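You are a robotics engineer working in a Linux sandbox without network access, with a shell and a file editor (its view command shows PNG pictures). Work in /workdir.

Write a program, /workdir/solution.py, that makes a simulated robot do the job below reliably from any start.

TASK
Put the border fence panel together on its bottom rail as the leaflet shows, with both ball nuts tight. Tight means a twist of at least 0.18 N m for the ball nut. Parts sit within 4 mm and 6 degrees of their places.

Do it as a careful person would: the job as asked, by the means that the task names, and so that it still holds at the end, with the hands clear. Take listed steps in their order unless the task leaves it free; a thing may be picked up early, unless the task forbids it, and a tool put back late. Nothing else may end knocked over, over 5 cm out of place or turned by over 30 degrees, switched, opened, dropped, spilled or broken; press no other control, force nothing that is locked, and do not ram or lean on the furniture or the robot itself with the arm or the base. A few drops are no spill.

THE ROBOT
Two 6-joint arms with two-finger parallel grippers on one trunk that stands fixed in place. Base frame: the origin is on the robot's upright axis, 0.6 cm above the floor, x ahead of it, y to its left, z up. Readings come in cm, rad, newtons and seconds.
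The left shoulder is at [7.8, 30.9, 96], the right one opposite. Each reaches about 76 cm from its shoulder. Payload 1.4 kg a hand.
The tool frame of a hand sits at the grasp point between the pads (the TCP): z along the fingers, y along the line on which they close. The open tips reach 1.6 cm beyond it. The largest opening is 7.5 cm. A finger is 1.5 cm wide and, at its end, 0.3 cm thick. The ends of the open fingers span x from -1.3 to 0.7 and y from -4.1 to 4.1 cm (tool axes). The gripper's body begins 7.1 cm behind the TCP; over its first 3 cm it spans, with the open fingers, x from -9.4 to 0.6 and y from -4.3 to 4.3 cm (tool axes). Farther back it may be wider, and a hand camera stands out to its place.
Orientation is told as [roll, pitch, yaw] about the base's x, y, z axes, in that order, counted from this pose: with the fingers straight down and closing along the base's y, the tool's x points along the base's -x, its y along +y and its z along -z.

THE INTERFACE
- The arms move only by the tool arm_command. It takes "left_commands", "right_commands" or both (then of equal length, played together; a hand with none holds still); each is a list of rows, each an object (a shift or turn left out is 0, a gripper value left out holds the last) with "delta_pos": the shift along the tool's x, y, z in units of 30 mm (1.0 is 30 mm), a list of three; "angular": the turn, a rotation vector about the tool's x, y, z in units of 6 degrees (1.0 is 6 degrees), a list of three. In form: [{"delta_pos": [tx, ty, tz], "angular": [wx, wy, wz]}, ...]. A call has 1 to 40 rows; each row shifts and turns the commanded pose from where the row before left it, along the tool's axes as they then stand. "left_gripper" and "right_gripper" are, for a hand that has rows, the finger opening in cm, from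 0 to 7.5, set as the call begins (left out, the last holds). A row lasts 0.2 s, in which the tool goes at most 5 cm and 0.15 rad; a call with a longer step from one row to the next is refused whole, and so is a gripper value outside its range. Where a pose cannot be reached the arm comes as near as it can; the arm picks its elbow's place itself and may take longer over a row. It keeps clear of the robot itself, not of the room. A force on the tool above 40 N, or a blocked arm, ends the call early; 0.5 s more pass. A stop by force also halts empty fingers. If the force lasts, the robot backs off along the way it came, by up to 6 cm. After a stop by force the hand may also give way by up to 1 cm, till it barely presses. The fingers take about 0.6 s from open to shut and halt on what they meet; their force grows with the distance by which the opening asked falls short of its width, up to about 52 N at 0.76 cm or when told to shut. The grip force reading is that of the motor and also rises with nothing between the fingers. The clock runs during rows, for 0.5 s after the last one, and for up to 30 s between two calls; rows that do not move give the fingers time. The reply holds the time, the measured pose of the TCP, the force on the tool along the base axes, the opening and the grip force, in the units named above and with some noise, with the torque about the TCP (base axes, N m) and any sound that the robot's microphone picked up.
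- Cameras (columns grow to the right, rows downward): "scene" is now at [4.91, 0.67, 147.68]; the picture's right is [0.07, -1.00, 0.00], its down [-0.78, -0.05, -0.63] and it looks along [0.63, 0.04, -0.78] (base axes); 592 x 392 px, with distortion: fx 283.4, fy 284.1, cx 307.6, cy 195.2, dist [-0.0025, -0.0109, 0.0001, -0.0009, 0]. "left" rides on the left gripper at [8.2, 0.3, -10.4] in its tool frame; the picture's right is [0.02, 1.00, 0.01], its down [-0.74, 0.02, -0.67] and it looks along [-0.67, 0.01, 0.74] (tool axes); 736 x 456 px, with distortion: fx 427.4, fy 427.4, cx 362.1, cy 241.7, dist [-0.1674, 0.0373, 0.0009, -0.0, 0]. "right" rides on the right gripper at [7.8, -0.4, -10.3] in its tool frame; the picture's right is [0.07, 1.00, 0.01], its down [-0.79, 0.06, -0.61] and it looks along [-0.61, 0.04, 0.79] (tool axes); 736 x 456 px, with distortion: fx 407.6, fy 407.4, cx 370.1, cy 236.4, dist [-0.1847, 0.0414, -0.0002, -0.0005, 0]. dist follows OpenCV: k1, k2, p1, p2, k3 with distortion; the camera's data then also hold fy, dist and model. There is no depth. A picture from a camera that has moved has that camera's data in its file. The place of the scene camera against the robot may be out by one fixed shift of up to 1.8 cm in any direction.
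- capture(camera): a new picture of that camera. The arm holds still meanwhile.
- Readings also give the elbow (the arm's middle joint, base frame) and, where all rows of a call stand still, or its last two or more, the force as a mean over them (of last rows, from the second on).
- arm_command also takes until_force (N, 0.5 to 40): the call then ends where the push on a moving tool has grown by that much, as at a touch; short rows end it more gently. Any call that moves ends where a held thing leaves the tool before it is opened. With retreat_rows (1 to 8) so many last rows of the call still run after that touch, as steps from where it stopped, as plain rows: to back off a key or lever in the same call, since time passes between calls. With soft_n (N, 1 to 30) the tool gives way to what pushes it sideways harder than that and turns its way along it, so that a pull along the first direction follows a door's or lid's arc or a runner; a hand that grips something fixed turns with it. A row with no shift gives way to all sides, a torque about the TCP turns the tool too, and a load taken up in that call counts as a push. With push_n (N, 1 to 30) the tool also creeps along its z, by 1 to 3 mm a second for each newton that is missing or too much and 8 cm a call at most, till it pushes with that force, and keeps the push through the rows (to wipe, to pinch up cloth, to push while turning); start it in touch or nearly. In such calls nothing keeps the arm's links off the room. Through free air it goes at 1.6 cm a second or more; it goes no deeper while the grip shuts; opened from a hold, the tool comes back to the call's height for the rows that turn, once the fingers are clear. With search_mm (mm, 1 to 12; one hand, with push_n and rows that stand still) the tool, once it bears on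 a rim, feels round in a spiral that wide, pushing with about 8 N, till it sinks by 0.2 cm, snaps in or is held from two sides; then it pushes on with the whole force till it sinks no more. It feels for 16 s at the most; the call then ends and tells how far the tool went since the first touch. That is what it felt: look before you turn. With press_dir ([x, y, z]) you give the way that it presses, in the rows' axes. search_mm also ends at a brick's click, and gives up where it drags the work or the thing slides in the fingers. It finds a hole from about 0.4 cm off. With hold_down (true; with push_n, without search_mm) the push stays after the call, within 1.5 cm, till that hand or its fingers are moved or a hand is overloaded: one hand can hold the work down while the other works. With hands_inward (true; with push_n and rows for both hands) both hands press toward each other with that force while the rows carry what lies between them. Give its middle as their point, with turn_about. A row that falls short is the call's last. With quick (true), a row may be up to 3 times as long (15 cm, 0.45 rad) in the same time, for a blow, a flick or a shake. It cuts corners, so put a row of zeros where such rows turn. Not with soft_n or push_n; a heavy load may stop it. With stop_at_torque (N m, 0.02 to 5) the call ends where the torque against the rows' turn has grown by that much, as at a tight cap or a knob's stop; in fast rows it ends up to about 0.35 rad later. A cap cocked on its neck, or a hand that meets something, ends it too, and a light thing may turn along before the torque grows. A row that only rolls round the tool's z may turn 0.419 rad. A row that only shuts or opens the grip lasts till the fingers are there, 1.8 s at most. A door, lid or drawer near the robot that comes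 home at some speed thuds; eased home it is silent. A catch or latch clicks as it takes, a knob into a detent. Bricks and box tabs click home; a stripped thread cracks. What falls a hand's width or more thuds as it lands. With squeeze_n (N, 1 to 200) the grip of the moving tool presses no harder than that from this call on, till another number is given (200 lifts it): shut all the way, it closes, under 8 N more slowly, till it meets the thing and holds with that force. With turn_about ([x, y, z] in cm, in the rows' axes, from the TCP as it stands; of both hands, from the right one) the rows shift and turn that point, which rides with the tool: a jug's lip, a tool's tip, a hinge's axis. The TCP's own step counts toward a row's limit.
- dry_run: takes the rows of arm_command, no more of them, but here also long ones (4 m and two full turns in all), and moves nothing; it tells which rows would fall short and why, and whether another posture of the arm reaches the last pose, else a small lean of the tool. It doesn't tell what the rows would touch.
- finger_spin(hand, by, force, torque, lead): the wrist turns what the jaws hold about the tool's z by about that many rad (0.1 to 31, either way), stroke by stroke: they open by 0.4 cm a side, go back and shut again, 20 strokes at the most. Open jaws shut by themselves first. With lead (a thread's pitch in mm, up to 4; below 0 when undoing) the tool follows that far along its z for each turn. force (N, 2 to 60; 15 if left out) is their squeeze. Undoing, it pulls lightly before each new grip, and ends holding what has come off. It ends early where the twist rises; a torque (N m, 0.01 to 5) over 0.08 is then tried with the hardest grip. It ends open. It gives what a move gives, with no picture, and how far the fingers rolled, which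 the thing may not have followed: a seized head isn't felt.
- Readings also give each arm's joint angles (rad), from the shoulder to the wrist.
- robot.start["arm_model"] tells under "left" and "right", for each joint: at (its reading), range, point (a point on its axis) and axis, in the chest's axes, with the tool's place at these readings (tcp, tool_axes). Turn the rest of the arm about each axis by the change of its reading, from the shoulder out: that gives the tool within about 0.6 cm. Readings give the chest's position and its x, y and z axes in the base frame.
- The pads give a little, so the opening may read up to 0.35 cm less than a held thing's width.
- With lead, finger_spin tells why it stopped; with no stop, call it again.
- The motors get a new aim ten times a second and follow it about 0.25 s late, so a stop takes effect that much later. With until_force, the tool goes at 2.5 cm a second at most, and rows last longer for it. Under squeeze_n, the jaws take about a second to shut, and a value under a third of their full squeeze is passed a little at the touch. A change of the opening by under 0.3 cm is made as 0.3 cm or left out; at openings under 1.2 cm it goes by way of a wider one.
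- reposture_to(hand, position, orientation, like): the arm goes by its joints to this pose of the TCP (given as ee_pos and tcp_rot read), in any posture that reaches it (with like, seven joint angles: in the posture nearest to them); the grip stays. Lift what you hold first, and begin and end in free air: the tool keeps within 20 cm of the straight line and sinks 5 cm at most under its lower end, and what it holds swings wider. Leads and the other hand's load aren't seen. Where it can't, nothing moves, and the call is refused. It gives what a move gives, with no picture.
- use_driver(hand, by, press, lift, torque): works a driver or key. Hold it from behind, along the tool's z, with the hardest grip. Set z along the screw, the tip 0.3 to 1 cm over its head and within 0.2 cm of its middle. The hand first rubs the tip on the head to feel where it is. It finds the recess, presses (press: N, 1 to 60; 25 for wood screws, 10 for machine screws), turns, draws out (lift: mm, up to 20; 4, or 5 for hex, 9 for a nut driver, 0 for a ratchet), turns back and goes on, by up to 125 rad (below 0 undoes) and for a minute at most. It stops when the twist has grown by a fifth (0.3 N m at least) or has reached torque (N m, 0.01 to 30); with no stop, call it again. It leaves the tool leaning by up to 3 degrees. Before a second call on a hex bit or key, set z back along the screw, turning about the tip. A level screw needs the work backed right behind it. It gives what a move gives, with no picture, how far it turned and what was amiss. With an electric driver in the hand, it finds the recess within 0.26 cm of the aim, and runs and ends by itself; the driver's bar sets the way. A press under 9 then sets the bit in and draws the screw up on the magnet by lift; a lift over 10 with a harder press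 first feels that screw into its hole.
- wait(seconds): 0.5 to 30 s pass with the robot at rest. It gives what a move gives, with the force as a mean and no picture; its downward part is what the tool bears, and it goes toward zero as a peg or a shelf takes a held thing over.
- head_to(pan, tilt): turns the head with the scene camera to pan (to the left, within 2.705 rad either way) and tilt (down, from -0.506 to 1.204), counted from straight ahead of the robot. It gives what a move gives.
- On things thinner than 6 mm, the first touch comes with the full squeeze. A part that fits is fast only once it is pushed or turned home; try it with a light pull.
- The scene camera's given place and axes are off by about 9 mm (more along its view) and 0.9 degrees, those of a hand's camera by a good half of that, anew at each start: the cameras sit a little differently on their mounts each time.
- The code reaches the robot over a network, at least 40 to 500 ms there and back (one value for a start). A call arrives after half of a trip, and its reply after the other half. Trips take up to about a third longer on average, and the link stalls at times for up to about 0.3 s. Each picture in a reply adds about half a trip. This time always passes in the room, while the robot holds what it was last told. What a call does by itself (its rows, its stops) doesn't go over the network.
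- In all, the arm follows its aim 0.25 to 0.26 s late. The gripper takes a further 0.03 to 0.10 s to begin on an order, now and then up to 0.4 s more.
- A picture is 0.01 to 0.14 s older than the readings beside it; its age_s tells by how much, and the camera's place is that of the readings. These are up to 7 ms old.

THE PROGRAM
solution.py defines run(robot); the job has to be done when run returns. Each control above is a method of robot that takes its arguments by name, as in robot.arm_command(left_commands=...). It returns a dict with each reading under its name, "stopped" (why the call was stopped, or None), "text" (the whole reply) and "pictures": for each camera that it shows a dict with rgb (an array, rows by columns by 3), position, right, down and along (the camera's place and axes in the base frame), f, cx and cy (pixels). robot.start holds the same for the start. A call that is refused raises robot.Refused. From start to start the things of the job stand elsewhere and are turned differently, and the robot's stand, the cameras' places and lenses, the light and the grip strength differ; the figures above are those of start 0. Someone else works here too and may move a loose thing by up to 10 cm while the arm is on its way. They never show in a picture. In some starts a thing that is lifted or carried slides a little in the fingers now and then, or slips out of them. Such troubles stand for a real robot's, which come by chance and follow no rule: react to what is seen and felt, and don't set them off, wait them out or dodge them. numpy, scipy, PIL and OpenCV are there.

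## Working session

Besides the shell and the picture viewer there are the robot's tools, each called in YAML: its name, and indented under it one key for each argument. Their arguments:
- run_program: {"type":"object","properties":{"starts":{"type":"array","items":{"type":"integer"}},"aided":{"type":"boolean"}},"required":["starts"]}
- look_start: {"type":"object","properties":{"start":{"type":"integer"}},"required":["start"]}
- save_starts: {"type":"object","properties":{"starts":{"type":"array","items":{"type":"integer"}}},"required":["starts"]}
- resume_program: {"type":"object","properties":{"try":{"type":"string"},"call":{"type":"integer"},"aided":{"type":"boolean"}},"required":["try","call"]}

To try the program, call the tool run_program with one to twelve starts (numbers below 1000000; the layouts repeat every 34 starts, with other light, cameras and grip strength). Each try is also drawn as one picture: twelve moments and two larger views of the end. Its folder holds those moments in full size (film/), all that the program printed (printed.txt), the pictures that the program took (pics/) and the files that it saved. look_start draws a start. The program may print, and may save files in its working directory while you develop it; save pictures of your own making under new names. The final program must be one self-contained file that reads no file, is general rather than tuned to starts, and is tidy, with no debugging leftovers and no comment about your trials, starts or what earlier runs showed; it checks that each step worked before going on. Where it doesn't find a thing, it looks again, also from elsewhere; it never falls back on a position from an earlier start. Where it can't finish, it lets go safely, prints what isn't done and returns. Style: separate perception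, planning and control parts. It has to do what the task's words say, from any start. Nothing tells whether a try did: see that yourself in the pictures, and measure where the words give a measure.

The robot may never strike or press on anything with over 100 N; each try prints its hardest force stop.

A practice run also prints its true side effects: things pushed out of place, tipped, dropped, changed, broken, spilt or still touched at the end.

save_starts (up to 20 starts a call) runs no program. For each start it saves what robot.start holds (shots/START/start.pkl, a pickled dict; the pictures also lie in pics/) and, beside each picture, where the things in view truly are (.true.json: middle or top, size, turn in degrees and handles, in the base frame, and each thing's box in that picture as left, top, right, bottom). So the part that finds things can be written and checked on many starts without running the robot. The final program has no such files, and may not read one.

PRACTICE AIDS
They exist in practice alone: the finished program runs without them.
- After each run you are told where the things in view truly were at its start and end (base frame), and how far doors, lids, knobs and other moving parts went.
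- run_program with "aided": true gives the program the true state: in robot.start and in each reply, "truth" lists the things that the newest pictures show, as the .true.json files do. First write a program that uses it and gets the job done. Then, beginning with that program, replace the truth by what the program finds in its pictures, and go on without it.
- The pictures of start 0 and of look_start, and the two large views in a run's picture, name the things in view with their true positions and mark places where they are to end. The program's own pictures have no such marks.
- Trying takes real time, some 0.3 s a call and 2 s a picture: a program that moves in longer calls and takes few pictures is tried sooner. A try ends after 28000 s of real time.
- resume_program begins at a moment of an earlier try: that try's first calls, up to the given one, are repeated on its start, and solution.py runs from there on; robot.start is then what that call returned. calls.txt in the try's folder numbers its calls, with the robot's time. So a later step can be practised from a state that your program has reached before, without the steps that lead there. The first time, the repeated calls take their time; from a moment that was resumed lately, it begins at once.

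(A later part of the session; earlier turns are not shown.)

run_program:
  starts: [22,23,24,25,26,27,28,29,30,31,32,33]

```text
start 22: the program ran to its end; ended at 1756 s after 812 calls; force stops 0; side effects: none; picture: runs/048_start22/film.png
truly, at the start (base frame, cm): bottom rail middle [39.2, 13.5, 75.4], turned -64.0 degrees; picket shoe middle [32.7, 49.8, 75.3], turned 69.0 degrees; plain picket middle [25.6, 54.8, 84.7], turned -154.0 degrees; bud finial middle [46.7, -3.7, 76.5], turned -161.0 degrees; picket shoe middle [24.2, 20.7, 74.4], turned 125.0 degrees; twisted picket middle [28.3, 49.3, 85.8], turned -159.0 degrees; bud finial middle [63.9, -3.9, 77.6], turned -156.0 degrees; picket shoe middle [45.4, 24.6, 74.4], turned -27.0 degrees; twisted picket middle [31.1, 43.9, 85.8], turned -58.0 degrees; bud finial middle [57.9, -16.1, 77.6], turned -178.0 degrees; picket shoe middle [30.8, -0.3, 74.4], turned 174.0 degrees; plain picket middle [33.9, 38.4, 84.7], turned 23.0 degrees; bud finial middle [36.2, -12.9, 74.6], turned 5.0 degrees; end post middle [18.9, 45.8, 83.9], turned 117.0 degrees; end post middle [22.7, 38.3, 83.9], turned 118.0 degrees; punched top rail middle [53.4, -6.3, 76.1], turned 36.0 degrees
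truly, at the end (base frame, cm): bottom rail middle [39.2, 13.5, 75.4], turned -64.0 degrees; picket shoe middle [43.1, 5.6, 78.2], turned -64.0 degrees; plain picket middle [43.1, 5.6, 85.0], turned 116.0 degrees; bud finial middle [46.7, -3.7, 76.5], turned -163.0 degrees; picket shoe middle [40.5, 10.9, 78.2], turned 117.0 degrees; twisted picket middle [40.5, 10.9, 86.1], turned 117.0 degrees; bud finial middle [63.9, -4.0, 77.6], turned -156.0 degrees; picket shoe middle [35.3, 21.5, 78.2], turned -63.0 degrees; twisted picket middle [37.8, 16.2, 86.1], turned -153.0 degrees; bud finial middle [57.9, -16.1, 77.6], turned -178.0 degrees; picket shoe middle [37.8, 16.2, 78.2], turned -153.0 degrees; plain picket middle [35.2, 21.5, 85.0], turned 27.0 degrees; bud finial middle [36.2, -12.9, 74.6], turned 5.0 degrees; end post middle [45.7, 0.3, 84.2], turned 26.0 degrees; end post middle [32.6, 26.8, 84.2], turned -155.0 degrees; punched top rail middle [39.1, 13.6, 92.1], turned -63.0 degrees
Setback: the left arm finds no way.
Setback: the right arm finds no way.
Not done: the ball nut at +14 cm is not in place; the bud finial at -8 cm is not in place; the bud finial at +8 cm is not in place; the bud finial at -3 cm is not in place; the bud finial at +3 cm is not in place.

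start 23: the program ran to its end; ended at 3118 s after 1208 calls; force stops 0; side effects: none; picture: runs/048_start23/film.png
truly, at the start (base frame, cm): bottom rail middle [38.3, -12.3, 75.8], turned -106.0 degrees; picket shoe middle [59.9, 31.1, 75.4], turned -155.0 degrees; plain picket middle [54.2, 26.7, 85.1], turned 82.0 degrees; bud finial middle [27.1, -39.4, 77.9], turned -147.0 degrees; picket shoe middle [28.0, 3.0, 74.8], turned 97.0 degrees; twisted picket middle [52.8, 20.7, 86.1], turned 77.0 degrees; bud finial middle [37.9, -56.5, 77.9], turned -99.0 degrees; picket shoe middle [44.0, 33.4, 75.7], turned 58.0 degrees; twisted picket middle [51.5, 14.8, 86.1], turned 167.0 degrees; bud finial middle [31.2, -42.2, 77.9], turned 153.0 degrees; picket shoe middle [40.5, 50.8, 74.8], turned 149.0 degrees; plain picket middle [47.9, 10.8, 85.1], turned 139.0 degrees; bud finial middle [23.4, -60.1, 77.0], turned -177.0 degrees; end post middle [43.4, 24.1, 84.3], turned 77.0 degrees; end post middle [41.5, 15.9, 84.3], turned -106.0 degrees; punched top rail middle [33.1, -35.6, 76.3], turned -7.0 degrees
truly, at the end (base frame, cm): bottom rail middle [38.3, -12.3, 75.8], turned -106.0 degrees; picket shoe middle [36.0, -20.8, 78.5], turned -15.0 degrees; plain picket middle [40.7, -3.8, 85.4], turned 74.0 degrees; bud finial middle [27.1, -39.4, 77.9], turned -147.0 degrees; picket shoe middle [39.1, -9.5, 78.5], turned 164.0 degrees; twisted picket middle [37.6, -15.1, 86.4], turned 74.0 degrees; bud finial middle [37.8, -56.5, 77.9], turned -99.0 degrees; picket shoe middle [37.5, -15.2, 78.5], turned 74.0 degrees; twisted picket middle [39.1, -9.5, 86.4], turned 164.0 degrees; bud finial middle [31.1, -42.2, 77.9], turned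 153.0 degrees; picket shoe middle [40.6, -3.8, 78.5], turned 74.0 degrees; plain picket middle [36.0, -20.8, 85.4], turned 75.0 degrees; bud finial middle [23.4, -60.1, 77.0], turned -177.0 degrees; end post middle [34.4, -26.5, 84.6], turned 73.0 degrees; end post middle [42.3, 1.9, 84.6], turned -106.0 degrees; punched top rail middle [38.3, -12.2, 92.3], turned 75.0 degrees
Setback: the ball nut does not sit in the fingers as it should.
Setback: the fingers do not get round the ball nut.
Setback: the fingers do not get round the ball nut.
Setback: the fingers do not get round the ball nut.
Setback: the fingers do not get round the ball nut.
Setback: the fingers do not get round the ball nut.
Setback: the ball nut does not sit in the fingers as it should.
Setback: the ball nut does not sit in the fingers as it should.
Setback: the ball nut does not sit in the fingers as it should.
Setback: the ball nut is not to be seen where it was.
Setback: the ball nut is not to be seen where it was.
Setback: the ball nut is not to be seen where it was.
Setback: the ball nut does not sit in the fingers as it should.
Setback: the ball nut is not to be seen where it was.
Not done: the ball nut at -14 cm is not in place; the bud finial at -8 cm is not in place; the bud finial at +8 cm is not in place; the bud finial at -3 cm is not in place; the bud finial at +3 cm is not in place.

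start 24: the program ran to its end; ended at 1562 s after 927 calls; force stops 0; side effects: none; picture: runs/048_start24/film.png
truly, at the start (base frame, cm): bottom rail middle [50.1, -3.5, 76.6], turned -96.0 degrees; picket shoe middle [39.9, 18.1, 76.6], turned 111.0 degrees; plain picket middle [53.6, 35.6, 85.3], turned -95.0 degrees; bud finial middle [31.7, -39.7, 78.7], turned 23.0 degrees; picket shoe middle [56.6, 26.8, 76.6], turned 118.0 degrees; twisted picket middle [53.1, 29.9, 86.3], turned 86.0 degrees; bud finial middle [44.0, -48.4, 78.7], turned -53.0 degrees; picket shoe middle [32.2, 2.1, 75.7], turned 60.0 degrees; twisted picket middle [52.7, 24.2, 86.3], turned 92.0 degrees; bud finial middle [39.4, -37.0, 78.7], turned 125.0 degrees; picket shoe middle [35.1, -10.9, 75.7], turned -148.0 degrees; plain picket middle [52.3, 18.5, 85.3], turned 88.0 degrees; end post middle [43.9, 31.7, 84.6], turned 86.0 degrees; end post middle [43.3, 23.8, 84.6], turned 86.0 degrees; punched top rail middle [40.6, -30.9, 77.1], turned 173.0 degrees; ball nut middle [51.3, -53.3, 77.0], turned -121.0 degrees
truly, at the end (base frame, cm): bottom rail middle [50.1, -3.5, 76.6], turned -96.0 degrees; picket shoe middle [49.8, -6.2, 79.2], turned 85.0 degrees; plain picket middle [49.3, -11.7, 85.6], turned -96.0 degrees; bud finial middle [49.3, -11.7, 96.6], turned -5.0 degrees; picket shoe middle [49.3, -11.7, 79.2], turned -6.0 degrees; twisted picket middle [49.9, -6.2, 86.6], turned 84.0 degrees; bud finial middle [50.5, -0.8, 98.6], turned -6.0 degrees; picket shoe middle [50.4, -0.7, 79.2], turned -6.0 degrees; twisted picket middle [50.4, -0.8, 86.6], turned 84.0 degrees; bud finial middle [51.0, 4.7, 96.6], turned 174.0 degrees; picket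 shoe middle [51.0, 4.7, 79.2], turned -95.0 degrees; plain picket middle [51.0, 4.7, 85.6], turned 85.0 degrees; bud finial middle [49.9, -6.2, 98.6], turned 174.0 degrees; end post middle [48.7, -17.2, 84.9], turned 83.0 degrees; end post middle [51.5, 10.2, 84.9], turned 83.0 degrees; punched top rail middle [50.1, -3.5, 92.2], turned -96.0 degrees
The panel is together and both ball nuts are tight.

start 25: the program ran to its end; ended at 1692 s after 956 calls; force stops 0; side effects: none; picture: runs/048_start25/film.png
truly, at the start (base frame, cm): bottom rail middle [46.8, 0.1, 76.7], turned -83.0 degrees; picket shoe middle [54.7, 49.3, 75.8], turned -90.0 degrees; plain picket middle [41.4, 46.0, 84.9], turned 18.0 degrees; bud finial middle [56.8, -35.6, 78.7], turned -55.0 degrees; picket shoe middle [29.5, 7.7, 75.8], turned 78.0 degrees; twisted picket middle [40.5, 40.0, 85.8], turned 172.0 degrees; bud finial middle [74.7, -26.6, 77.8], turned -35.0 degrees; picket shoe middle [33.3, 25.1, 76.6], turned 0.0 degrees; twisted picket middle [43.9, 35.5, 85.8], turned 99.0 degrees; bud finial middle [49.6, -28.1, 78.7], turned 9.0 degrees; picket shoe middle [27.9, 17.8, 75.8], turned 139.0 degrees; plain picket middle [45.2, 30.2, 84.9], turned 107.0 degrees; bud finial middle [41.2, -27.3, 78.7], turned 2.0 degrees; end post middle [33.8, 39.7, 84.2], turned 11.0 degrees; end post middle [35.6, 32.4, 84.2], turned 11.0 degrees; punched top rail middle [48.1, -21.3, 77.6], turned -175.0 degrees
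truly, at the end (base frame, cm): bottom rail middle [52.7, 1.5, 76.7], turned -85.0 degrees; picket shoe middle [52.9, -1.1, 79.1], turned -175.0 degrees; plain picket middle [53.4, -6.3, 85.2], turned 5.0 degrees; bud finial middle [52.5, 4.1, 97.4], turned -85.0 degrees; picket shoe middle [52.5, 4.1, 79.1], turned 5.0 degrees; twisted picket middle [52.9, -1.1, 86.1], turned -175.0 degrees; bud finial middle [52.9, -1.1, 97.4], turned 5.0 degrees; picket shoe middle [52.0, 9.2, 79.1], turned 5.0 degrees; twisted picket middle [52.5, 4.1, 86.1], turned 95.0 degrees; bud finial middle [53.4, -6.3, 95.5], turned 5.0 degrees; picket shoe middle [53.4, -6.3, 79.1], turned 5.0 degrees; plain picket middle [52.0, 9.2, 85.2], turned 95.0 degrees; bud finial middle [52.0, 9.3, 95.5], turned 6.0 degrees; end post middle [51.5, 14.5, 84.5], turned 3.0 degrees; end post middle [53.8, -11.5, 84.5], turned -87.0 degrees; punched top rail middle [52.7, 1.4, 91.4], turned 95.0 degrees
Setback: the bottom rail was moved while the arms took their bearings from it.
Setback: the plain picket does not come up.
Setback: the plain picket does not come up.
Setback: the plain picket does not come up.
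The panel is together and both ball nuts are tight.

start 26: the program ran to its end; ended at 1583 s after 823 calls; force stops 0; side effects: none; picture: runs/048_start26/film.png
truly, at the start (base frame, cm): bottom rail middle [41.5, -13.3, 75.4], turned -94.0 degrees; picket shoe middle [33.2, 31.5, 75.3], turned -136.0 degrees; plain picket middle [52.3, 26.8, 84.4], turned 82.0 degrees; bud finial middle [45.4, -51.2, 77.5], turned 34.0 degrees; picket shoe middle [37.3, 29.4, 75.3], turned 49.0 degrees; twisted picket middle [51.5, 20.9, 85.4], turned 82.0 degrees; bud finial middle [24.0, -44.5, 77.5], turned -18.0 degrees; picket shoe middle [28.5, 12.8, 75.3], turned -114.0 degrees; twisted picket middle [50.7, 15.1, 85.4], turned 178.0 degrees; bud finial middle [34.9, -44.7, 77.5], turned -33.0 degrees; picket shoe middle [28.4, -2.6, 74.4], turned 122.0 degrees; plain picket middle [49.9, 9.3, 84.4], turned 169.0 degrees; bud finial middle [28.1, -42.9, 77.5], turned -78.0 degrees; end post middle [42.1, 23.4, 83.6], turned -4.0 degrees; end post middle [41.0, 15.3, 83.6], turned 82.0 degrees; punched top rail middle [35.2, -37.9, 76.1], turned -8.0 degrees
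truly, at the end (base frame, cm): bottom rail middle [41.5, -13.3, 75.4], turned -94.0 degrees; picket shoe middle [40.8, -21.9, 78.1], turned 176.0 degrees; plain picket middle [40.9, -21.8, 84.7], turned -4.0 degrees; bud finial middle [40.9, -21.9, 96.0], turned 86.0 degrees; picket shoe middle [41.2, -16.2, 78.1], turned -4.0 degrees; twisted picket middle [41.7, -10.5, 85.7], turned 86.0 degrees; bud finial middle [41.3, -16.1, 98.0], turned 86.0 degrees; picket shoe middle [41.7, -10.5, 78.1], turned 86.0 degrees; twisted picket middle [41.3, -16.1, 85.7], turned 86.0 degrees; bud finial middle [42.0, -4.8, 96.0], turned -4.0 degrees; picket shoe middle [42.1, -4.8, 78.1], turned 175.0 degrees; plain picket middle [42.1, -4.8, 84.7], turned 175.0 degrees; bud finial middle [41.6, -10.5, 98.0], turned -94.0 degrees; end post middle [42.4, 0.8, 83.9], turned -5.0 degrees; end post middle [40.5, -27.5, 83.9], turned 85.0 degrees; punched top rail middle [41.4, -13.3, 91.4], turned 86.0 degrees
The panel is together and both ball nuts are tight.

start 27: the program ran to its end; ended at 3210 s after 1448 calls; force stops 0; side effects: fence ball1 on the floor; picture: runs/048_start27/film.png
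truly, at the start (base frame, cm): bottom rail middle [48.4, -8.4, 74.8], turned -115.0 degrees; picket shoe middle [69.8, 32.8, 73.9], turned 175.0 degrees; plain picket middle [60.5, 28.7, 83.3], turned -104.0 degrees; bud finial middle [31.8, -41.5, 76.9], turned 130.0 degrees; picket shoe middle [35.7, 1.3, 73.9], turned -13.0 degrees; twisted picket middle [59.3, 23.3, 84.2], turned 161.0 degrees; bud finial middle [26.5, -36.1, 76.9], turned 170.0 degrees; picket shoe middle [42.2, 12.2, 74.7], turned 54.0 degrees; twisted picket middle [55.3, 16.7, 84.2], turned -100.0 degrees; bud finial middle [36.0, -36.8, 76.9], turned -48.0 degrees; picket shoe middle [43.6, 41.2, 73.9], turned 51.0 degrees; plain picket middle [56.8, 12.4, 83.3], turned -13.0 degrees; bud finial middle [70.8, -41.5, 75.9], turned 18.0 degrees; end post middle [50.6, 26.3, 82.6], turned -102.0 degrees; end post middle [48.9, 18.9, 82.6], turned 80.0 degrees; punched top rail middle [41.0, -32.1, 75.3], turned 164.0 degrees
truly, at the end (base frame, cm): bottom rail middle [41.4, -5.7, 74.8], turned -147.0 degrees; picket shoe middle [34.7, -10.1, 77.3], turned 123.0 degrees; plain picket middle [48.2, -1.4, 83.6], turned -147.0 degrees; bud finial middle [31.8, -41.5, 76.9], turned 130.0 degrees; picket shoe middle [43.7, -4.3, 77.3], turned -57.0 degrees; twisted picket middle [43.7, -4.3, 84.5], turned 123.0 degrees; bud finial middle [26.5, -36.1, 76.9], turned 170.0 degrees; picket shoe middle [48.2, -1.3, 77.3], turned 33.0 degrees; twisted picket middle [39.2, -7.2, 84.5], turned -147.0 degrees; bud finial middle [36.0, -36.8, 76.9], turned -48.0 degrees; picket shoe middle [39.2, -7.2, 77.3], turned -57.0 degrees; plain picket middle [34.7, -10.1, 83.6], turned -57.0 degrees; bud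 finial middle [70.8, -41.5, 75.9], turned 18.0 degrees; end post middle [53.0, 1.8, 85.1], turned -134.0 degrees; end post middle [30.1, -13.1, 82.8], turned 33.0 degrees; punched top rail middle [41.4, -5.9, 91.1], turned -147.0 degrees
Setback: the picket shoe is not to be seen where it was.
Setback: the ball nut does not sit right.
Setback: the ball nut does not go in.
Setback: the ball nut does not go in.
Setback: the ball nut is not where it was put.
Setback: the ball nut does not sit in the fingers as it should.
Setback: the ball nut does not go in.
Setback: the ball nut does not go in.
Setback: the ball nut is not in the fingers.
Setback: the ball nut does not go in.
Setback: the ball nut does not go in.
Setback: the ball nut does not go in.
Setback: the left arm finds no way.
Setback: the ball nut does not go in.
Not done: the ball nut at -14 cm is not in place; the ball nut at +14 cm is not in place; the bud finial at -8 cm is not in place; the bud finial at +8 cm is not in place; the bud finial at -3 cm is not in place; the bud finial at +3 cm is not in place.

start 28: the program ran to its end; ended at 1313 s after 521 calls; force stops 0; side effects: none; picture: runs/048_start28/film.png
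truly, at the start (base frame, cm): bottom rail middle [51.7, 1.0, 75.4], turned -63.0 degrees; picket shoe middle [36.8, 23.5, 75.4], turned 106.0 degrees; plain picket middle [47.1, 43.6, 84.5], turned 110.0 degrees; bud finial middle [66.7, -44.7, 77.5], turned 64.0 degrees; picket shoe middle [36.3, 40.5, 75.4], turned 77.0 degrees; twisted picket middle [49.1, 38.0, 85.5], turned -166.0 degrees; bud finial middle [46.2, -43.1, 77.5], turned -132.0 degrees; picket shoe middle [59.7, 18.6, 74.5], turned 2.0 degrees; twisted picket middle [51.1, 32.4, 85.5], turned -157.0 degrees; bud finial middle [57.5, -30.7, 77.5], turned 49.0 degrees; picket shoe middle [40.6, 55.3, 74.5], turned -135.0 degrees; plain picket middle [53.1, 26.8, 84.5], turned 113.0 degrees; bud finial middle [44.2, -38.5, 77.5], turned -98.0 degrees; end post middle [39.6, 35.7, 83.7], turned -159.0 degrees; end post middle [42.3, 28.0, 83.7], turned -163.0 degrees; punched top rail middle [54.4, -25.3, 76.0], turned 1.0 degrees
truly, at the end (base frame, cm): 
Setback: the picket shoe is not in the fingers.
Setback: the picket shoe is not to be seen where it was.
Setback: the picket shoe is not where it was put.
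Not done: the picket shoe at +8 cm is not in place; the plain picket at +8 cm is not in place; the end post at +14 cm is not in place; the punched top rail at +0 cm is not in place; the ball nut at -14 cm is not in place; the ball nut at +14 cm is not in place; the bud finial at -8 cm is not in place; the bud finial at +8 cm is not in place; the bud finial at -3 cm is not in place; the bud finial at +3 cm is not in place.

start 29: the program ran to its end; ended at 894 s after 405 calls; force stops 0; side effects: none; picture: runs/048_start29/film.png
truly, at the start (base frame, cm): bottom rail middle [45.5, -9.8, 76.2], turned -91.0 degrees; picket shoe middle [35.2, 20.5, 76.1], turned 2.0 degrees; plain picket middle [53.7, 33.5, 85.2], turned -88.0 degrees; bud finial middle [34.2, -14.3, 77.4], turned 43.0 degrees; picket shoe middle [66.3, 23.8, 75.2], turned -144.0 degrees; twisted picket middle [53.2, 27.6, 86.3], turned 86.0 degrees; bud finial middle [31.4, -23.4, 77.4], turned 77.0 degrees; picket shoe middle [29.8, 30.0, 76.1], turned -25.0 degrees; twisted picket middle [52.8, 21.7, 86.3], turned 80.0 degrees; bud finial middle [42.2, -44.1, 78.3], turned 142.0 degrees; picket shoe middle [42.0, 44.1, 75.2], turned -69.0 degrees; plain picket middle [52.3, 15.7, 85.2], turned -8.0 degrees; bud finial middle [49.6, -58.4, 78.3], turned 56.0 degrees; end post middle [43.6, 29.4, 84.5], turned 86.0 degrees; end post middle [43.0, 21.3, 84.5], turned -6.0 degrees; punched top rail middle [43.1, -35.3, 76.9], turned -8.0 degrees
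truly, at the end (base frame, cm): bottom rail middle [45.5, -9.8, 76.2], turned -91.0 degrees; picket shoe middle [45.5, -6.9, 78.9], turned 0.0 degrees; plain picket middle [53.7, 33.5, 85.3], turned -91.0 degrees; bud finial middle [34.2, -14.3, 77.4], turned 43.0 degrees; picket shoe middle [63.9, 22.4, 75.2], turned -7.0 degrees; twisted picket middle [45.5, -7.0, 86.6], turned 89.0 degrees; bud finial middle [31.4, -23.4, 77.4], turned 77.0 degrees; picket shoe middle [45.4, -12.7, 78.9], turned -91.0 degrees; twisted picket middle [45.4, -12.7, 86.6], turned 89.0 degrees; bud finial middle [42.2, -44.1, 78.3], turned 142.0 degrees; picket shoe middle [45.6, -1.2, 78.9], turned -91.0 degrees; plain picket middle [45.6, -1.2, 85.6], turned -1.0 degrees; bud finial middle [49.6, -58.4, 78.3], turned 56.0 degrees; end post middle [45.6, 4.5, 84.8], turned 89.0 degrees; end post middle [43.0, 21.3, 84.5], turned -6.0 degrees; punched top rail middle [43.1, -35.3, 76.9], turned -8.0 degrees
Setback: the picket shoe is not in the fingers.
Setback: the picket shoe is not in the fingers.
Setback: the picket shoe is not in the fingers.
Not done: the picket shoe at +8 cm is not in place; the plain picket at +8 cm is not in place; the end post at +14 cm is not in place; the punched top rail at +0 cm is not in place; the ball nut at -14 cm is not in place; the ball nut at +14 cm is not in place; the bud finial at -8 cm is not in place; the bud finial at +8 cm is not in place; the bud finial at -3 cm is not in place; the bud finial at +3 cm is not in place.

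start 30: the program ran to its end; ended at 1912 s after 945 calls; force stops 0; side effects: none; picture: runs/048_start30/film.png
truly, at the start (base frame, cm): bottom rail middle [49.7, 3.0, 76.5], turned -80.0 degrees; picket shoe middle [36.5, 12.1, 75.6], turned 136.0 degrees; plain picket middle [46.7, 45.9, 85.2], turned 11.0 degrees; bud finial middle [48.0, -34.3, 78.6], turned 68.0 degrees; picket shoe middle [49.7, 48.3, 76.4], turned -10.0 degrees; twisted picket middle [48.3, 40.4, 86.2], turned -73.0 degrees; bud finial middle [39.8, -24.5, 78.6], turned 142.0 degrees; picket shoe middle [22.2, 31.3, 75.6], turned -80.0 degrees; twisted picket middle [49.9, 35.0, 86.2], turned 106.0 degrees; bud finial middle [55.0, -25.8, 78.6], turned -53.0 degrees; picket shoe middle [52.6, 41.2, 76.4], turned -4.0 degrees; plain picket middle [51.4, 29.5, 85.2], turned 106.0 degrees; bud finial middle [58.8, -36.2, 78.6], turned 81.0 degrees; end post middle [39.0, 38.9, 84.5], turned 12.0 degrees; end post middle [41.2, 31.4, 84.5], turned -73.0 degrees; punched top rail middle [52.9, -18.9, 77.2], turned -174.0 degrees
truly, at the end (base frame, cm): bottom rail middle [49.7, 3.0, 76.5], turned -80.0 degrees; picket shoe middle [48.2, 11.1, 79.1], turned -170.0 degrees; plain picket middle [48.2, 11.1, 85.5], turned 10.0 degrees; bud finial middle [51.2, -5.2, 96.4], turned 100.0 degrees; picket shoe middle [50.2, 0.2, 79.1], turned 10.0 degrees; twisted picket middle [49.2, 5.6, 86.5], turned -80.0 degrees; bud finial middle [48.2, 11.1, 96.4], turned -170.0 degrees; picket shoe middle [49.1, 5.6, 79.1], turned 10.0 degrees; twisted picket middle [50.2, 0.2, 86.5], turned 100.0 degrees; bud finial middle [50.1, 0.3, 98.4], turned -80.0 degrees; picket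 shoe middle [51.1, -5.2, 79.1], turned -170.0 degrees; plain picket middle [51.2, -5.2, 85.5], turned 100.0 degrees; bud finial middle [49.2, 5.6, 98.4], turned 101.0 degrees; end post middle [52.1, -10.6, 84.8], turned 9.0 degrees; end post middle [47.2, 16.5, 84.8], turned -81.0 degrees; punched top rail middle [49.7, 2.9, 92.0], turned -80.0 degrees
Setback: the left arm cannot reach that far.
Setback: the left arm was stopped on its way.
The panel is together and both ball nuts are tight.

start 31: the program ran to its end; ended at 1277 s after 629 calls; force stops 0; side effects: none; picture: runs/048_start31/film.png
truly, at the start (base frame, cm): bottom rail middle [47.6, 9.3, 75.7], turned -88.0 degrees; picket shoe middle [24.9, 58.8, 74.8], turned 115.0 degrees; plain picket middle [46.9, 54.2, 85.0], turned 12.0 degrees; bud finial middle [67.8, -30.5, 78.0], turned 88.0 degrees; picket shoe middle [40.3, 52.3, 75.7], turned -48.0 degrees; twisted picket middle [48.8, 48.4, 86.1], turned -71.0 degrees; bud finial middle [65.6, -26.6, 78.0], turned 97.0 degrees; picket shoe middle [50.9, 54.3, 75.7], turned 131.0 degrees; twisted picket middle [50.6, 42.6, 86.1], turned -167.0 degrees; bud finial middle [54.8, -23.6, 78.0], turned 71.0 degrees; picket shoe middle [37.7, -3.1, 74.8], turned 79.0 degrees; plain picket middle [49.9, 37.1, 85.0], turned -167.0 degrees; bud finial middle [49.9, -39.2, 78.0], turned 49.0 degrees; end post middle [38.9, 46.5, 84.2], turned -74.0 degrees; end post middle [41.5, 38.5, 84.2], turned 108.0 degrees; punched top rail middle [53.2, -14.4, 76.5], turned 23.0 degrees
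truly, at the end (base frame, cm): bottom rail middle [47.6, 9.3, 75.7], turned -88.0 degrees; picket shoe middle [47.4, 18.1, 78.5], turned 92.0 degrees; plain picket middle [47.4, 18.1, 85.3], turned 2.0 degrees; bud finial middle [67.8, -30.5, 78.0], turned 88.0 degrees; picket shoe middle [47.7, 6.4, 78.5], turned -87.0 degrees; twisted picket middle [47.7, 6.4, 86.4], turned -88.0 degrees; bud finial middle [65.6, -26.6, 78.0], turned 97.0 degrees; picket shoe middle [47.9, 0.5, 78.5], turned 2.0 degrees; twisted picket middle [47.5, 12.2, 86.4], turned -178.0 degrees; bud finial middle [54.8, -23.6, 78.0], turned 71.0 degrees; picket shoe middle [47.5, 12.2, 78.5], turned 92.0 degrees; plain picket middle [47.9, 0.5, 85.3], turned -178.0 degrees; bud finial middle [49.9, -39.2, 78.0], turned 49.0 degrees; end post middle [48.1, -5.4, 84.5], turned -88.0 degrees; end post middle [47.1, 23.9, 84.5], turned 91.0 degrees; punched top rail middle [47.6, 9.4, 92.3], turned 92.0 degrees
Setback: the left arm cannot reach that far.
Setback: the left arm finds no way.
Setback: the left arm finds no way.
Setback: the left arm finds no way.
Setback: the left arm finds no way.
Setback: the left arm finds no way.
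Setback: the left arm finds no way.
Not done: the ball nut at +14 cm is not in place; the bud finial at -8 cm is not in place; the bud finial at +8 cm is not in place; the bud finial at -3 cm is not in place; the bud finial at +3 cm is not in place; the ball nut at -14 cm is not tight.

start 32: the program ran to its end; ended at 1670 s after 879 calls; force stops 0; side effects: none; picture: runs/048_start32/film.png
truly, at the start (base frame, cm): bottom rail middle [46.7, -13.6, 76.4], turned -103.0 degrees; picket shoe middle [42.6, 33.3, 76.3], turned 12.0 degrees; plain picket middle [55.4, 30.0, 85.7], turned 78.0 degrees; bud finial middle [28.3, -22.9, 77.7], turned -14.0 degrees; picket shoe middle [31.2, 26.3, 75.9], turned -85.0 degrees; twisted picket middle [57.4, 23.6, 86.8], turned -92.0 degrees; bud finial middle [39.5, -60.5, 77.7], turned 21.0 degrees; picket shoe middle [34.3, -17.4, 75.4], turned 35.0 degrees; twisted picket middle [56.6, 17.5, 86.8], turned -2.0 degrees; bud finial middle [39.0, -41.2, 78.5], turned -80.0 degrees; picket shoe middle [35.9, -4.8, 75.4], turned 101.0 degrees; plain picket middle [53.3, 12.1, 85.7], turned -87.0 degrees; bud finial middle [34.5, -60.8, 77.7], turned 127.0 degrees; end post middle [47.6, 26.0, 84.9], turned 83.0 degrees; end post middle [46.5, 17.6, 84.9], turned -9.0 degrees; punched top rail middle [38.0, -35.8, 76.9], turned 177.0 degrees
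truly, at the end (base frame, cm): bottom rail middle [46.7, -13.6, 76.4], turned -103.0 degrees; picket shoe middle [48.7, -5.0, 79.2], turned -12.0 degrees; plain picket middle [48.7, -5.0, 86.1], turned 78.0 degrees; bud finial middle [44.8, -22.2, 97.8], turned -103.0 degrees; picket shoe middle [44.8, -22.3, 79.2], turned 77.0 degrees; twisted picket middle [46.1, -16.5, 87.1], turned -103.0 degrees; bud finial middle [46.1, -16.5, 99.9], turned 77.0 degrees; picket shoe middle [47.4, -10.7, 79.2], turned -13.0 degrees; twisted picket middle [47.4, -10.7, 87.1], turned -13.0 degrees; bud finial middle [48.7, -4.9, 97.8], turned -103.0 degrees; picket shoe middle [46.1, -16.5, 79.2], turned 77.0 degrees; plain picket middle [44.8, -22.3, 86.1], turned -103.0 degrees; bud finial middle [47.4, -10.7, 99.9], turned 77.0 degrees; end post middle [50.0, 0.8, 85.3], turned 76.0 degrees; end post middle [43.5, -27.9, 85.3], turned -104.0 degrees; punched top rail middle [46.8, -13.6, 93.1], turned -103.0 degrees
The panel is together and both ball nuts are tight.

start 33: the program ran to its end; ended at 1474 s after 699 calls; force stops 0; side effects: none; picture: runs/048_start33/film.png
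truly, at the start (base frame, cm): bottom rail middle [45.0, -0.9, 75.4], turned -89.0 degrees; picket shoe middle [33.4, 37.1, 75.4], turned -99.0 degrees; plain picket middle [46.2, 40.1, 84.1], turned -171.0 degrees; bud finial middle [29.6, -8.1, 76.6], turned -60.0 degrees; picket shoe middle [29.5, 1.9, 74.5], turned -25.0 degrees; twisted picket middle [46.8, 34.5, 85.0], turned 0.0 degrees; bud finial middle [74.0, -35.8, 76.6], turned -142.0 degrees; picket shoe middle [38.1, 41.3, 75.4], turned -162.0 degrees; twisted picket middle [47.4, 28.9, 85.0], turned 101.0 degrees; bud finial middle [41.2, -33.5, 77.4], turned -156.0 degrees; picket shoe middle [22.0, 27.1, 74.5], turned -127.0 degrees; plain picket middle [48.0, 23.3, 84.1], turned 96.0 degrees; bud finial middle [42.3, -43.2, 77.4], turned 79.0 degrees; end post middle [37.4, 34.6, 83.3], turned 6.0 degrees; end post middle [38.3, 26.8, 83.3], turned 98.0 degrees; punched top rail middle [43.6, -22.9, 76.0], turned 2.0 degrees
truly, at the end (base frame, cm): bottom rail middle [45.0, -0.9, 75.4], turned -89.0 degrees; picket shoe middle [45.0, -3.6, 78.0], turned -89.0 degrees; plain picket middle [44.9, 7.3, 84.4], turned -179.0 degrees; bud finial middle [29.6, -8.1, 76.6], turned -60.0 degrees; picket shoe middle [44.9, 7.3, 78.0], turned 1.0 degrees; twisted picket middle [45.0, 1.9, 85.3], turned 1.0 degrees; bud finial middle [74.0, -35.8, 76.6], turned -142.0 degrees; picket shoe middle [45.0, 1.8, 78.0], turned -89.0 degrees; twisted picket middle [45.0, -3.6, 85.3], turned 91.0 degrees; bud finial middle [41.2, -33.5, 77.4], turned -156.0 degrees; picket shoe middle [45.1, -9.1, 78.0], turned 1.0 degrees; plain picket middle [45.1, -9.1, 84.4], turned 91.0 degrees; bud finial middle [42.3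, -43.2, 77.4], turned 79.0 degrees; end post middle [44.9, 12.8, 83.6], turned -1.0 degrees; end post middle [45.1, -14.5, 83.6], turned 91.0 degrees; punched top rail middle [45.0, -0.9, 90.8], turned 90.0 degrees
Setback: the left arm was stopped on its way.
Setback: the picket shoe is not to be seen where it was.
Setback: the ball nut did not come along.
Not done: the ball nut at +14 cm is not in place; the bud finial at -8 cm is not in place; the bud finial at +8 cm is not in place; the bud finial at -3 cm is not in place; the bud finial at +3 cm is not in place.
```

```bash
cd /workdir/dev; ./S 048; grep -E "MOVE|SETBACK|PUT|!!" ../runs/048_start22/log.txt | tail -22 | cut -c1-200
```

```text
048_start22 sh sh sh <185 left arm finds no way> sh pl pl tw tw4 po po <400 right arm finds no way> to_ to5 nu_ nu5 t=1744 2670s
048_start23 sh sh sh sh! pl pl tw3 tw po po to <444 ball nut does not sit in fingers as it should> nu <549 fingers do not get round ball nut> OOR@555 <561 fingers do not get round ball nut> OOR@566 <571 fingers do not get round ball nut> OOR@577 <583 fingers do not get round ball nut> nu_!!!!! nu None heard: thud@669 <791 fingers do not get round ball nut> <817 ball nut does not sit in fingers as it should> <841 ball nut does not sit in fingers as it should> <866 ball nut does not sit in fingers as it should> <946 ball nut is not to be seen where it was> <1065 ball nut is not to be seen where it was> <1110 ball nut is not to be seen where it was> <1162 ball nut does not sit in fingers as it should> <1206 ball nut is not to be seen where it was> t=3101 4378s
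048_start24 sh sh sh sh_ sh pl pl3 tw8 tw po po to nu nu_ nu fi fi fi fi2! t=1557 2623s
048_start25 <30 bottom rail was moved while arms took their bearings> sh sh sh sh <198 plain picket does not come up> <212 plain picket does not come up> <225 plain picket does not come up> pl pl tw3 tw po2 po to_ to nu nu2 fi fi fi fi t=1687 2724s
048_start26 sh sh sh sh DRAG@167 pl tw3 tw pl_ pl po po to nu nu_ nu fi fi fi fi t=1579 2420s
048_start27 sh <100 picket shoe is not to be seen where it was> sh sh sh pl pl tw tw3 po po to4 nu6 <502 ball nut does not sit right> <598 ball nut does not go in> <681 ball nut does not go in> None heard: thud, thud, thud, thud@696 <702 ball nut is not where it was put> nu_16!!!!!!!!! <781 ball nut does not sit in fingers as it should> <880 ball nut does not go in> <963 ball nut does not go in> nu_16!!!!!!!! LEFT@998 <998 ball nut is not in fingers> <1135 ball nut does not go in> <1220 ball nut does not go in> nu_16!!!!!!!!! <1334 ball nut does not go in> <1335 left arm finds no way> nu_8!!! <1436 ball nut does not go in> t=3173 7219s
048_start28 sh sh LEFT@123 <125 picket shoe is not in fingers> sh sh_ <206 picket shoe is not to be seen where it was> sh_ sh_ sh_ sh_ sh_ <349 picket shoe is not where it was put> DRAG@367 pl tw tw3 po t=1306 1860s
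048_start29 LEFT@80 <80 picket shoe is not in fingers> LEFT@104 <104 picket shoe is not in fingers> sh sh sh LEFT@210 <211 picket shoe is not in fingers> pl4 tw3 tw po t=887 1312s
048_start30 sh sh sh_ sh <158 left arm cannot reach that far> sh_ OOR@181 <182 left arm was stopped on its way> sh pl3 pl5 tw4 tw po po to_ to nu OOR@628 nu fi fi2 fi fi t=1907 2938s
048_start31 sh sh sh! po_ sh_ sh nu_ pl pl tw tw! po po to <604 left arm cannot reach that far> <605 left arm finds no way> <606 left arm finds no way> <607 left arm finds no way> <608 left arm finds no way> <609 left arm finds no way> <610 left arm finds no way> t=1272 2011s
048_start32 sh sh sh sh_ sh pl5 pl3 tw3 tw po po to nu nu OOR@756 fi fi fi fi t=1666 2573s
048_start33 sh sh OOR@127 <129 left arm was stopped on its way> <133 picket shoe is not to be seen where it was> sh sh_ sh DRAG@215 <225 ball nut did not come along> pl pl4 tw tw po po to4 nu3 t=1470 2346s
[305 655] MOVE twisted picket left [28.11 49.06 93.26] cost 0.0 hold [-0.   -0.2  18.01] tilt 23 open 2.5 2.8
[333 708] PUT twisted picket (2.8, np.float64(0.1)) no truth
[334 708] MOVE end post left [22.65 38.32 84.12] cost 0.0 hold [-0.15  0.   14.1 ] tilt 22 open 3.7 -14.0
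[345 729] MOVE end post left [22.41 38.24 91.43] cost 0.0 hold [-0.06  0.01 14.07] tilt 22 open 3.3 -14.0
[361 759] PUT end post (-14.0, np.float64(0.36)) no truth
[362 759] MOVE end post left [18.83 45.88 84.13] cost 0.2 hold [ 0.18 -0.   14.09] tilt 26 open 3.7 14.0
[374 781] MOVE end post left [18.53 45.76 91.41] cost 0.0 hold [ 0.09  0.01 14.04] tilt 26 open 3.3 14.0
[387 812] PUT end post (14.0, np.float64(0.27)) no truth
[388 812] MOVE punched top rail right [53.47 -6.24 76.12] cost 3.0 hold [0.15 0.   1.96] tilt 22 open 4.2 [27.    7.   73.52]
[400 847] MOVE punched top rail right [53.17 -6.34 79.31] cost 1.1 hold [0.17 0.   1.86] tilt 22 open 3.8 [26.    9.   73.52]
[400 847] SETBACK the right arm finds no way
[401 854] MOVE punched top rail right [52.98 -6.37 80.97] cost 1.3 hold [0.17 0.   1.86] tilt 22 open 3.8 [30.    3.   73.52]
[410 874] PUT punched top rail None no truth
[411 874] MOVE punched top rail left [29.9   2.91 74.04] cost 0.5 hold [-0.56 -0.    1.78] tilt 22 open 4.2 0
[422 902] MOVE punched top rail left [29.72  2.94 77.36] cost 0.0 hold [-0.51  0.    1.95] tilt 22 open 3.8 0
[469 975] PUT punched top rail (0, np.float64(0.31)) no truth
[470 975] MOVE ball nut right [ 61.73 -25.94  76.02] cost 2.4 hold [-0.39  0.    2.74] tilt 101 open 5.0 [29.15  1.21 74.67]
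[480 998] MOVE ball nut right [ 61.57 -26.07  79.07] cost 4.4 hold [-0.34  0.    2.72] tilt 101 open 4.4 [30.03  3.01 74.67]
[490 1025] PUT ball nut None no truth
[491 1025] MOVE ball nut left [32.05  1.74 75.07] cost 2.4 hold [-0.36 -0.02  2.99] tilt 66 open 5.0 -14.0
[506 1062] MOVE ball nut left [32.07  1.78 78.53] cost 0.4 hold [-0.29 -0.    2.9 ] tilt 66 open 4.4 -14.0
[554 1145] PUT ball nut (-14.0, np.float64(0.63)) no truth
```

save_starts:
  starts: [22,23,24,25,26,27,28,29,30,31,32,33]

```text
shots/22: start.pkl, pics/000_scene.true.json, pics/000_right.true.json, pics/000_left.true.json
shots/23: start.pkl, pics/000_scene.true.json, pics/000_right.true.json, pics/000_left.true.json
shots/24: start.pkl, pics/000_scene.true.json, pics/000_right.true.json, pics/000_left.true.json
shots/25: start.pkl, pics/000_scene.true.json, pics/000_right.true.json, pics/000_left.true.json
shots/26: start.pkl, pics/000_scene.true.json, pics/000_right.true.json, pics/000_left.true.json
shots/27: start.pkl, pics/000_scene.true.json, pics/000_right.true.json, pics/000_left.true.json
shots/28: start.pkl, pics/000_scene.true.json, pics/000_right.true.json, pics/000_left.true.json
shots/29: start.pkl, pics/000_scene.true.json, pics/000_right.true.json, pics/000_left.true.json
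shots/30: start.pkl, pics/000_scene.true.json, pics/000_right.true.json, pics/000_left.true.json
shots/31: start.pkl, pics/000_scene.true.json, pics/000_right.true.json, pics/000_left.true.json
shots/32: start.pkl, pics/000_scene.true.json, pics/000_right.true.json, pics/000_left.true.json
shots/33: start.pkl, pics/000_scene.true.json, pics/000_right.true.json, pics/000_left.true.json
```

View /workdir/runs/048_start22/film.png

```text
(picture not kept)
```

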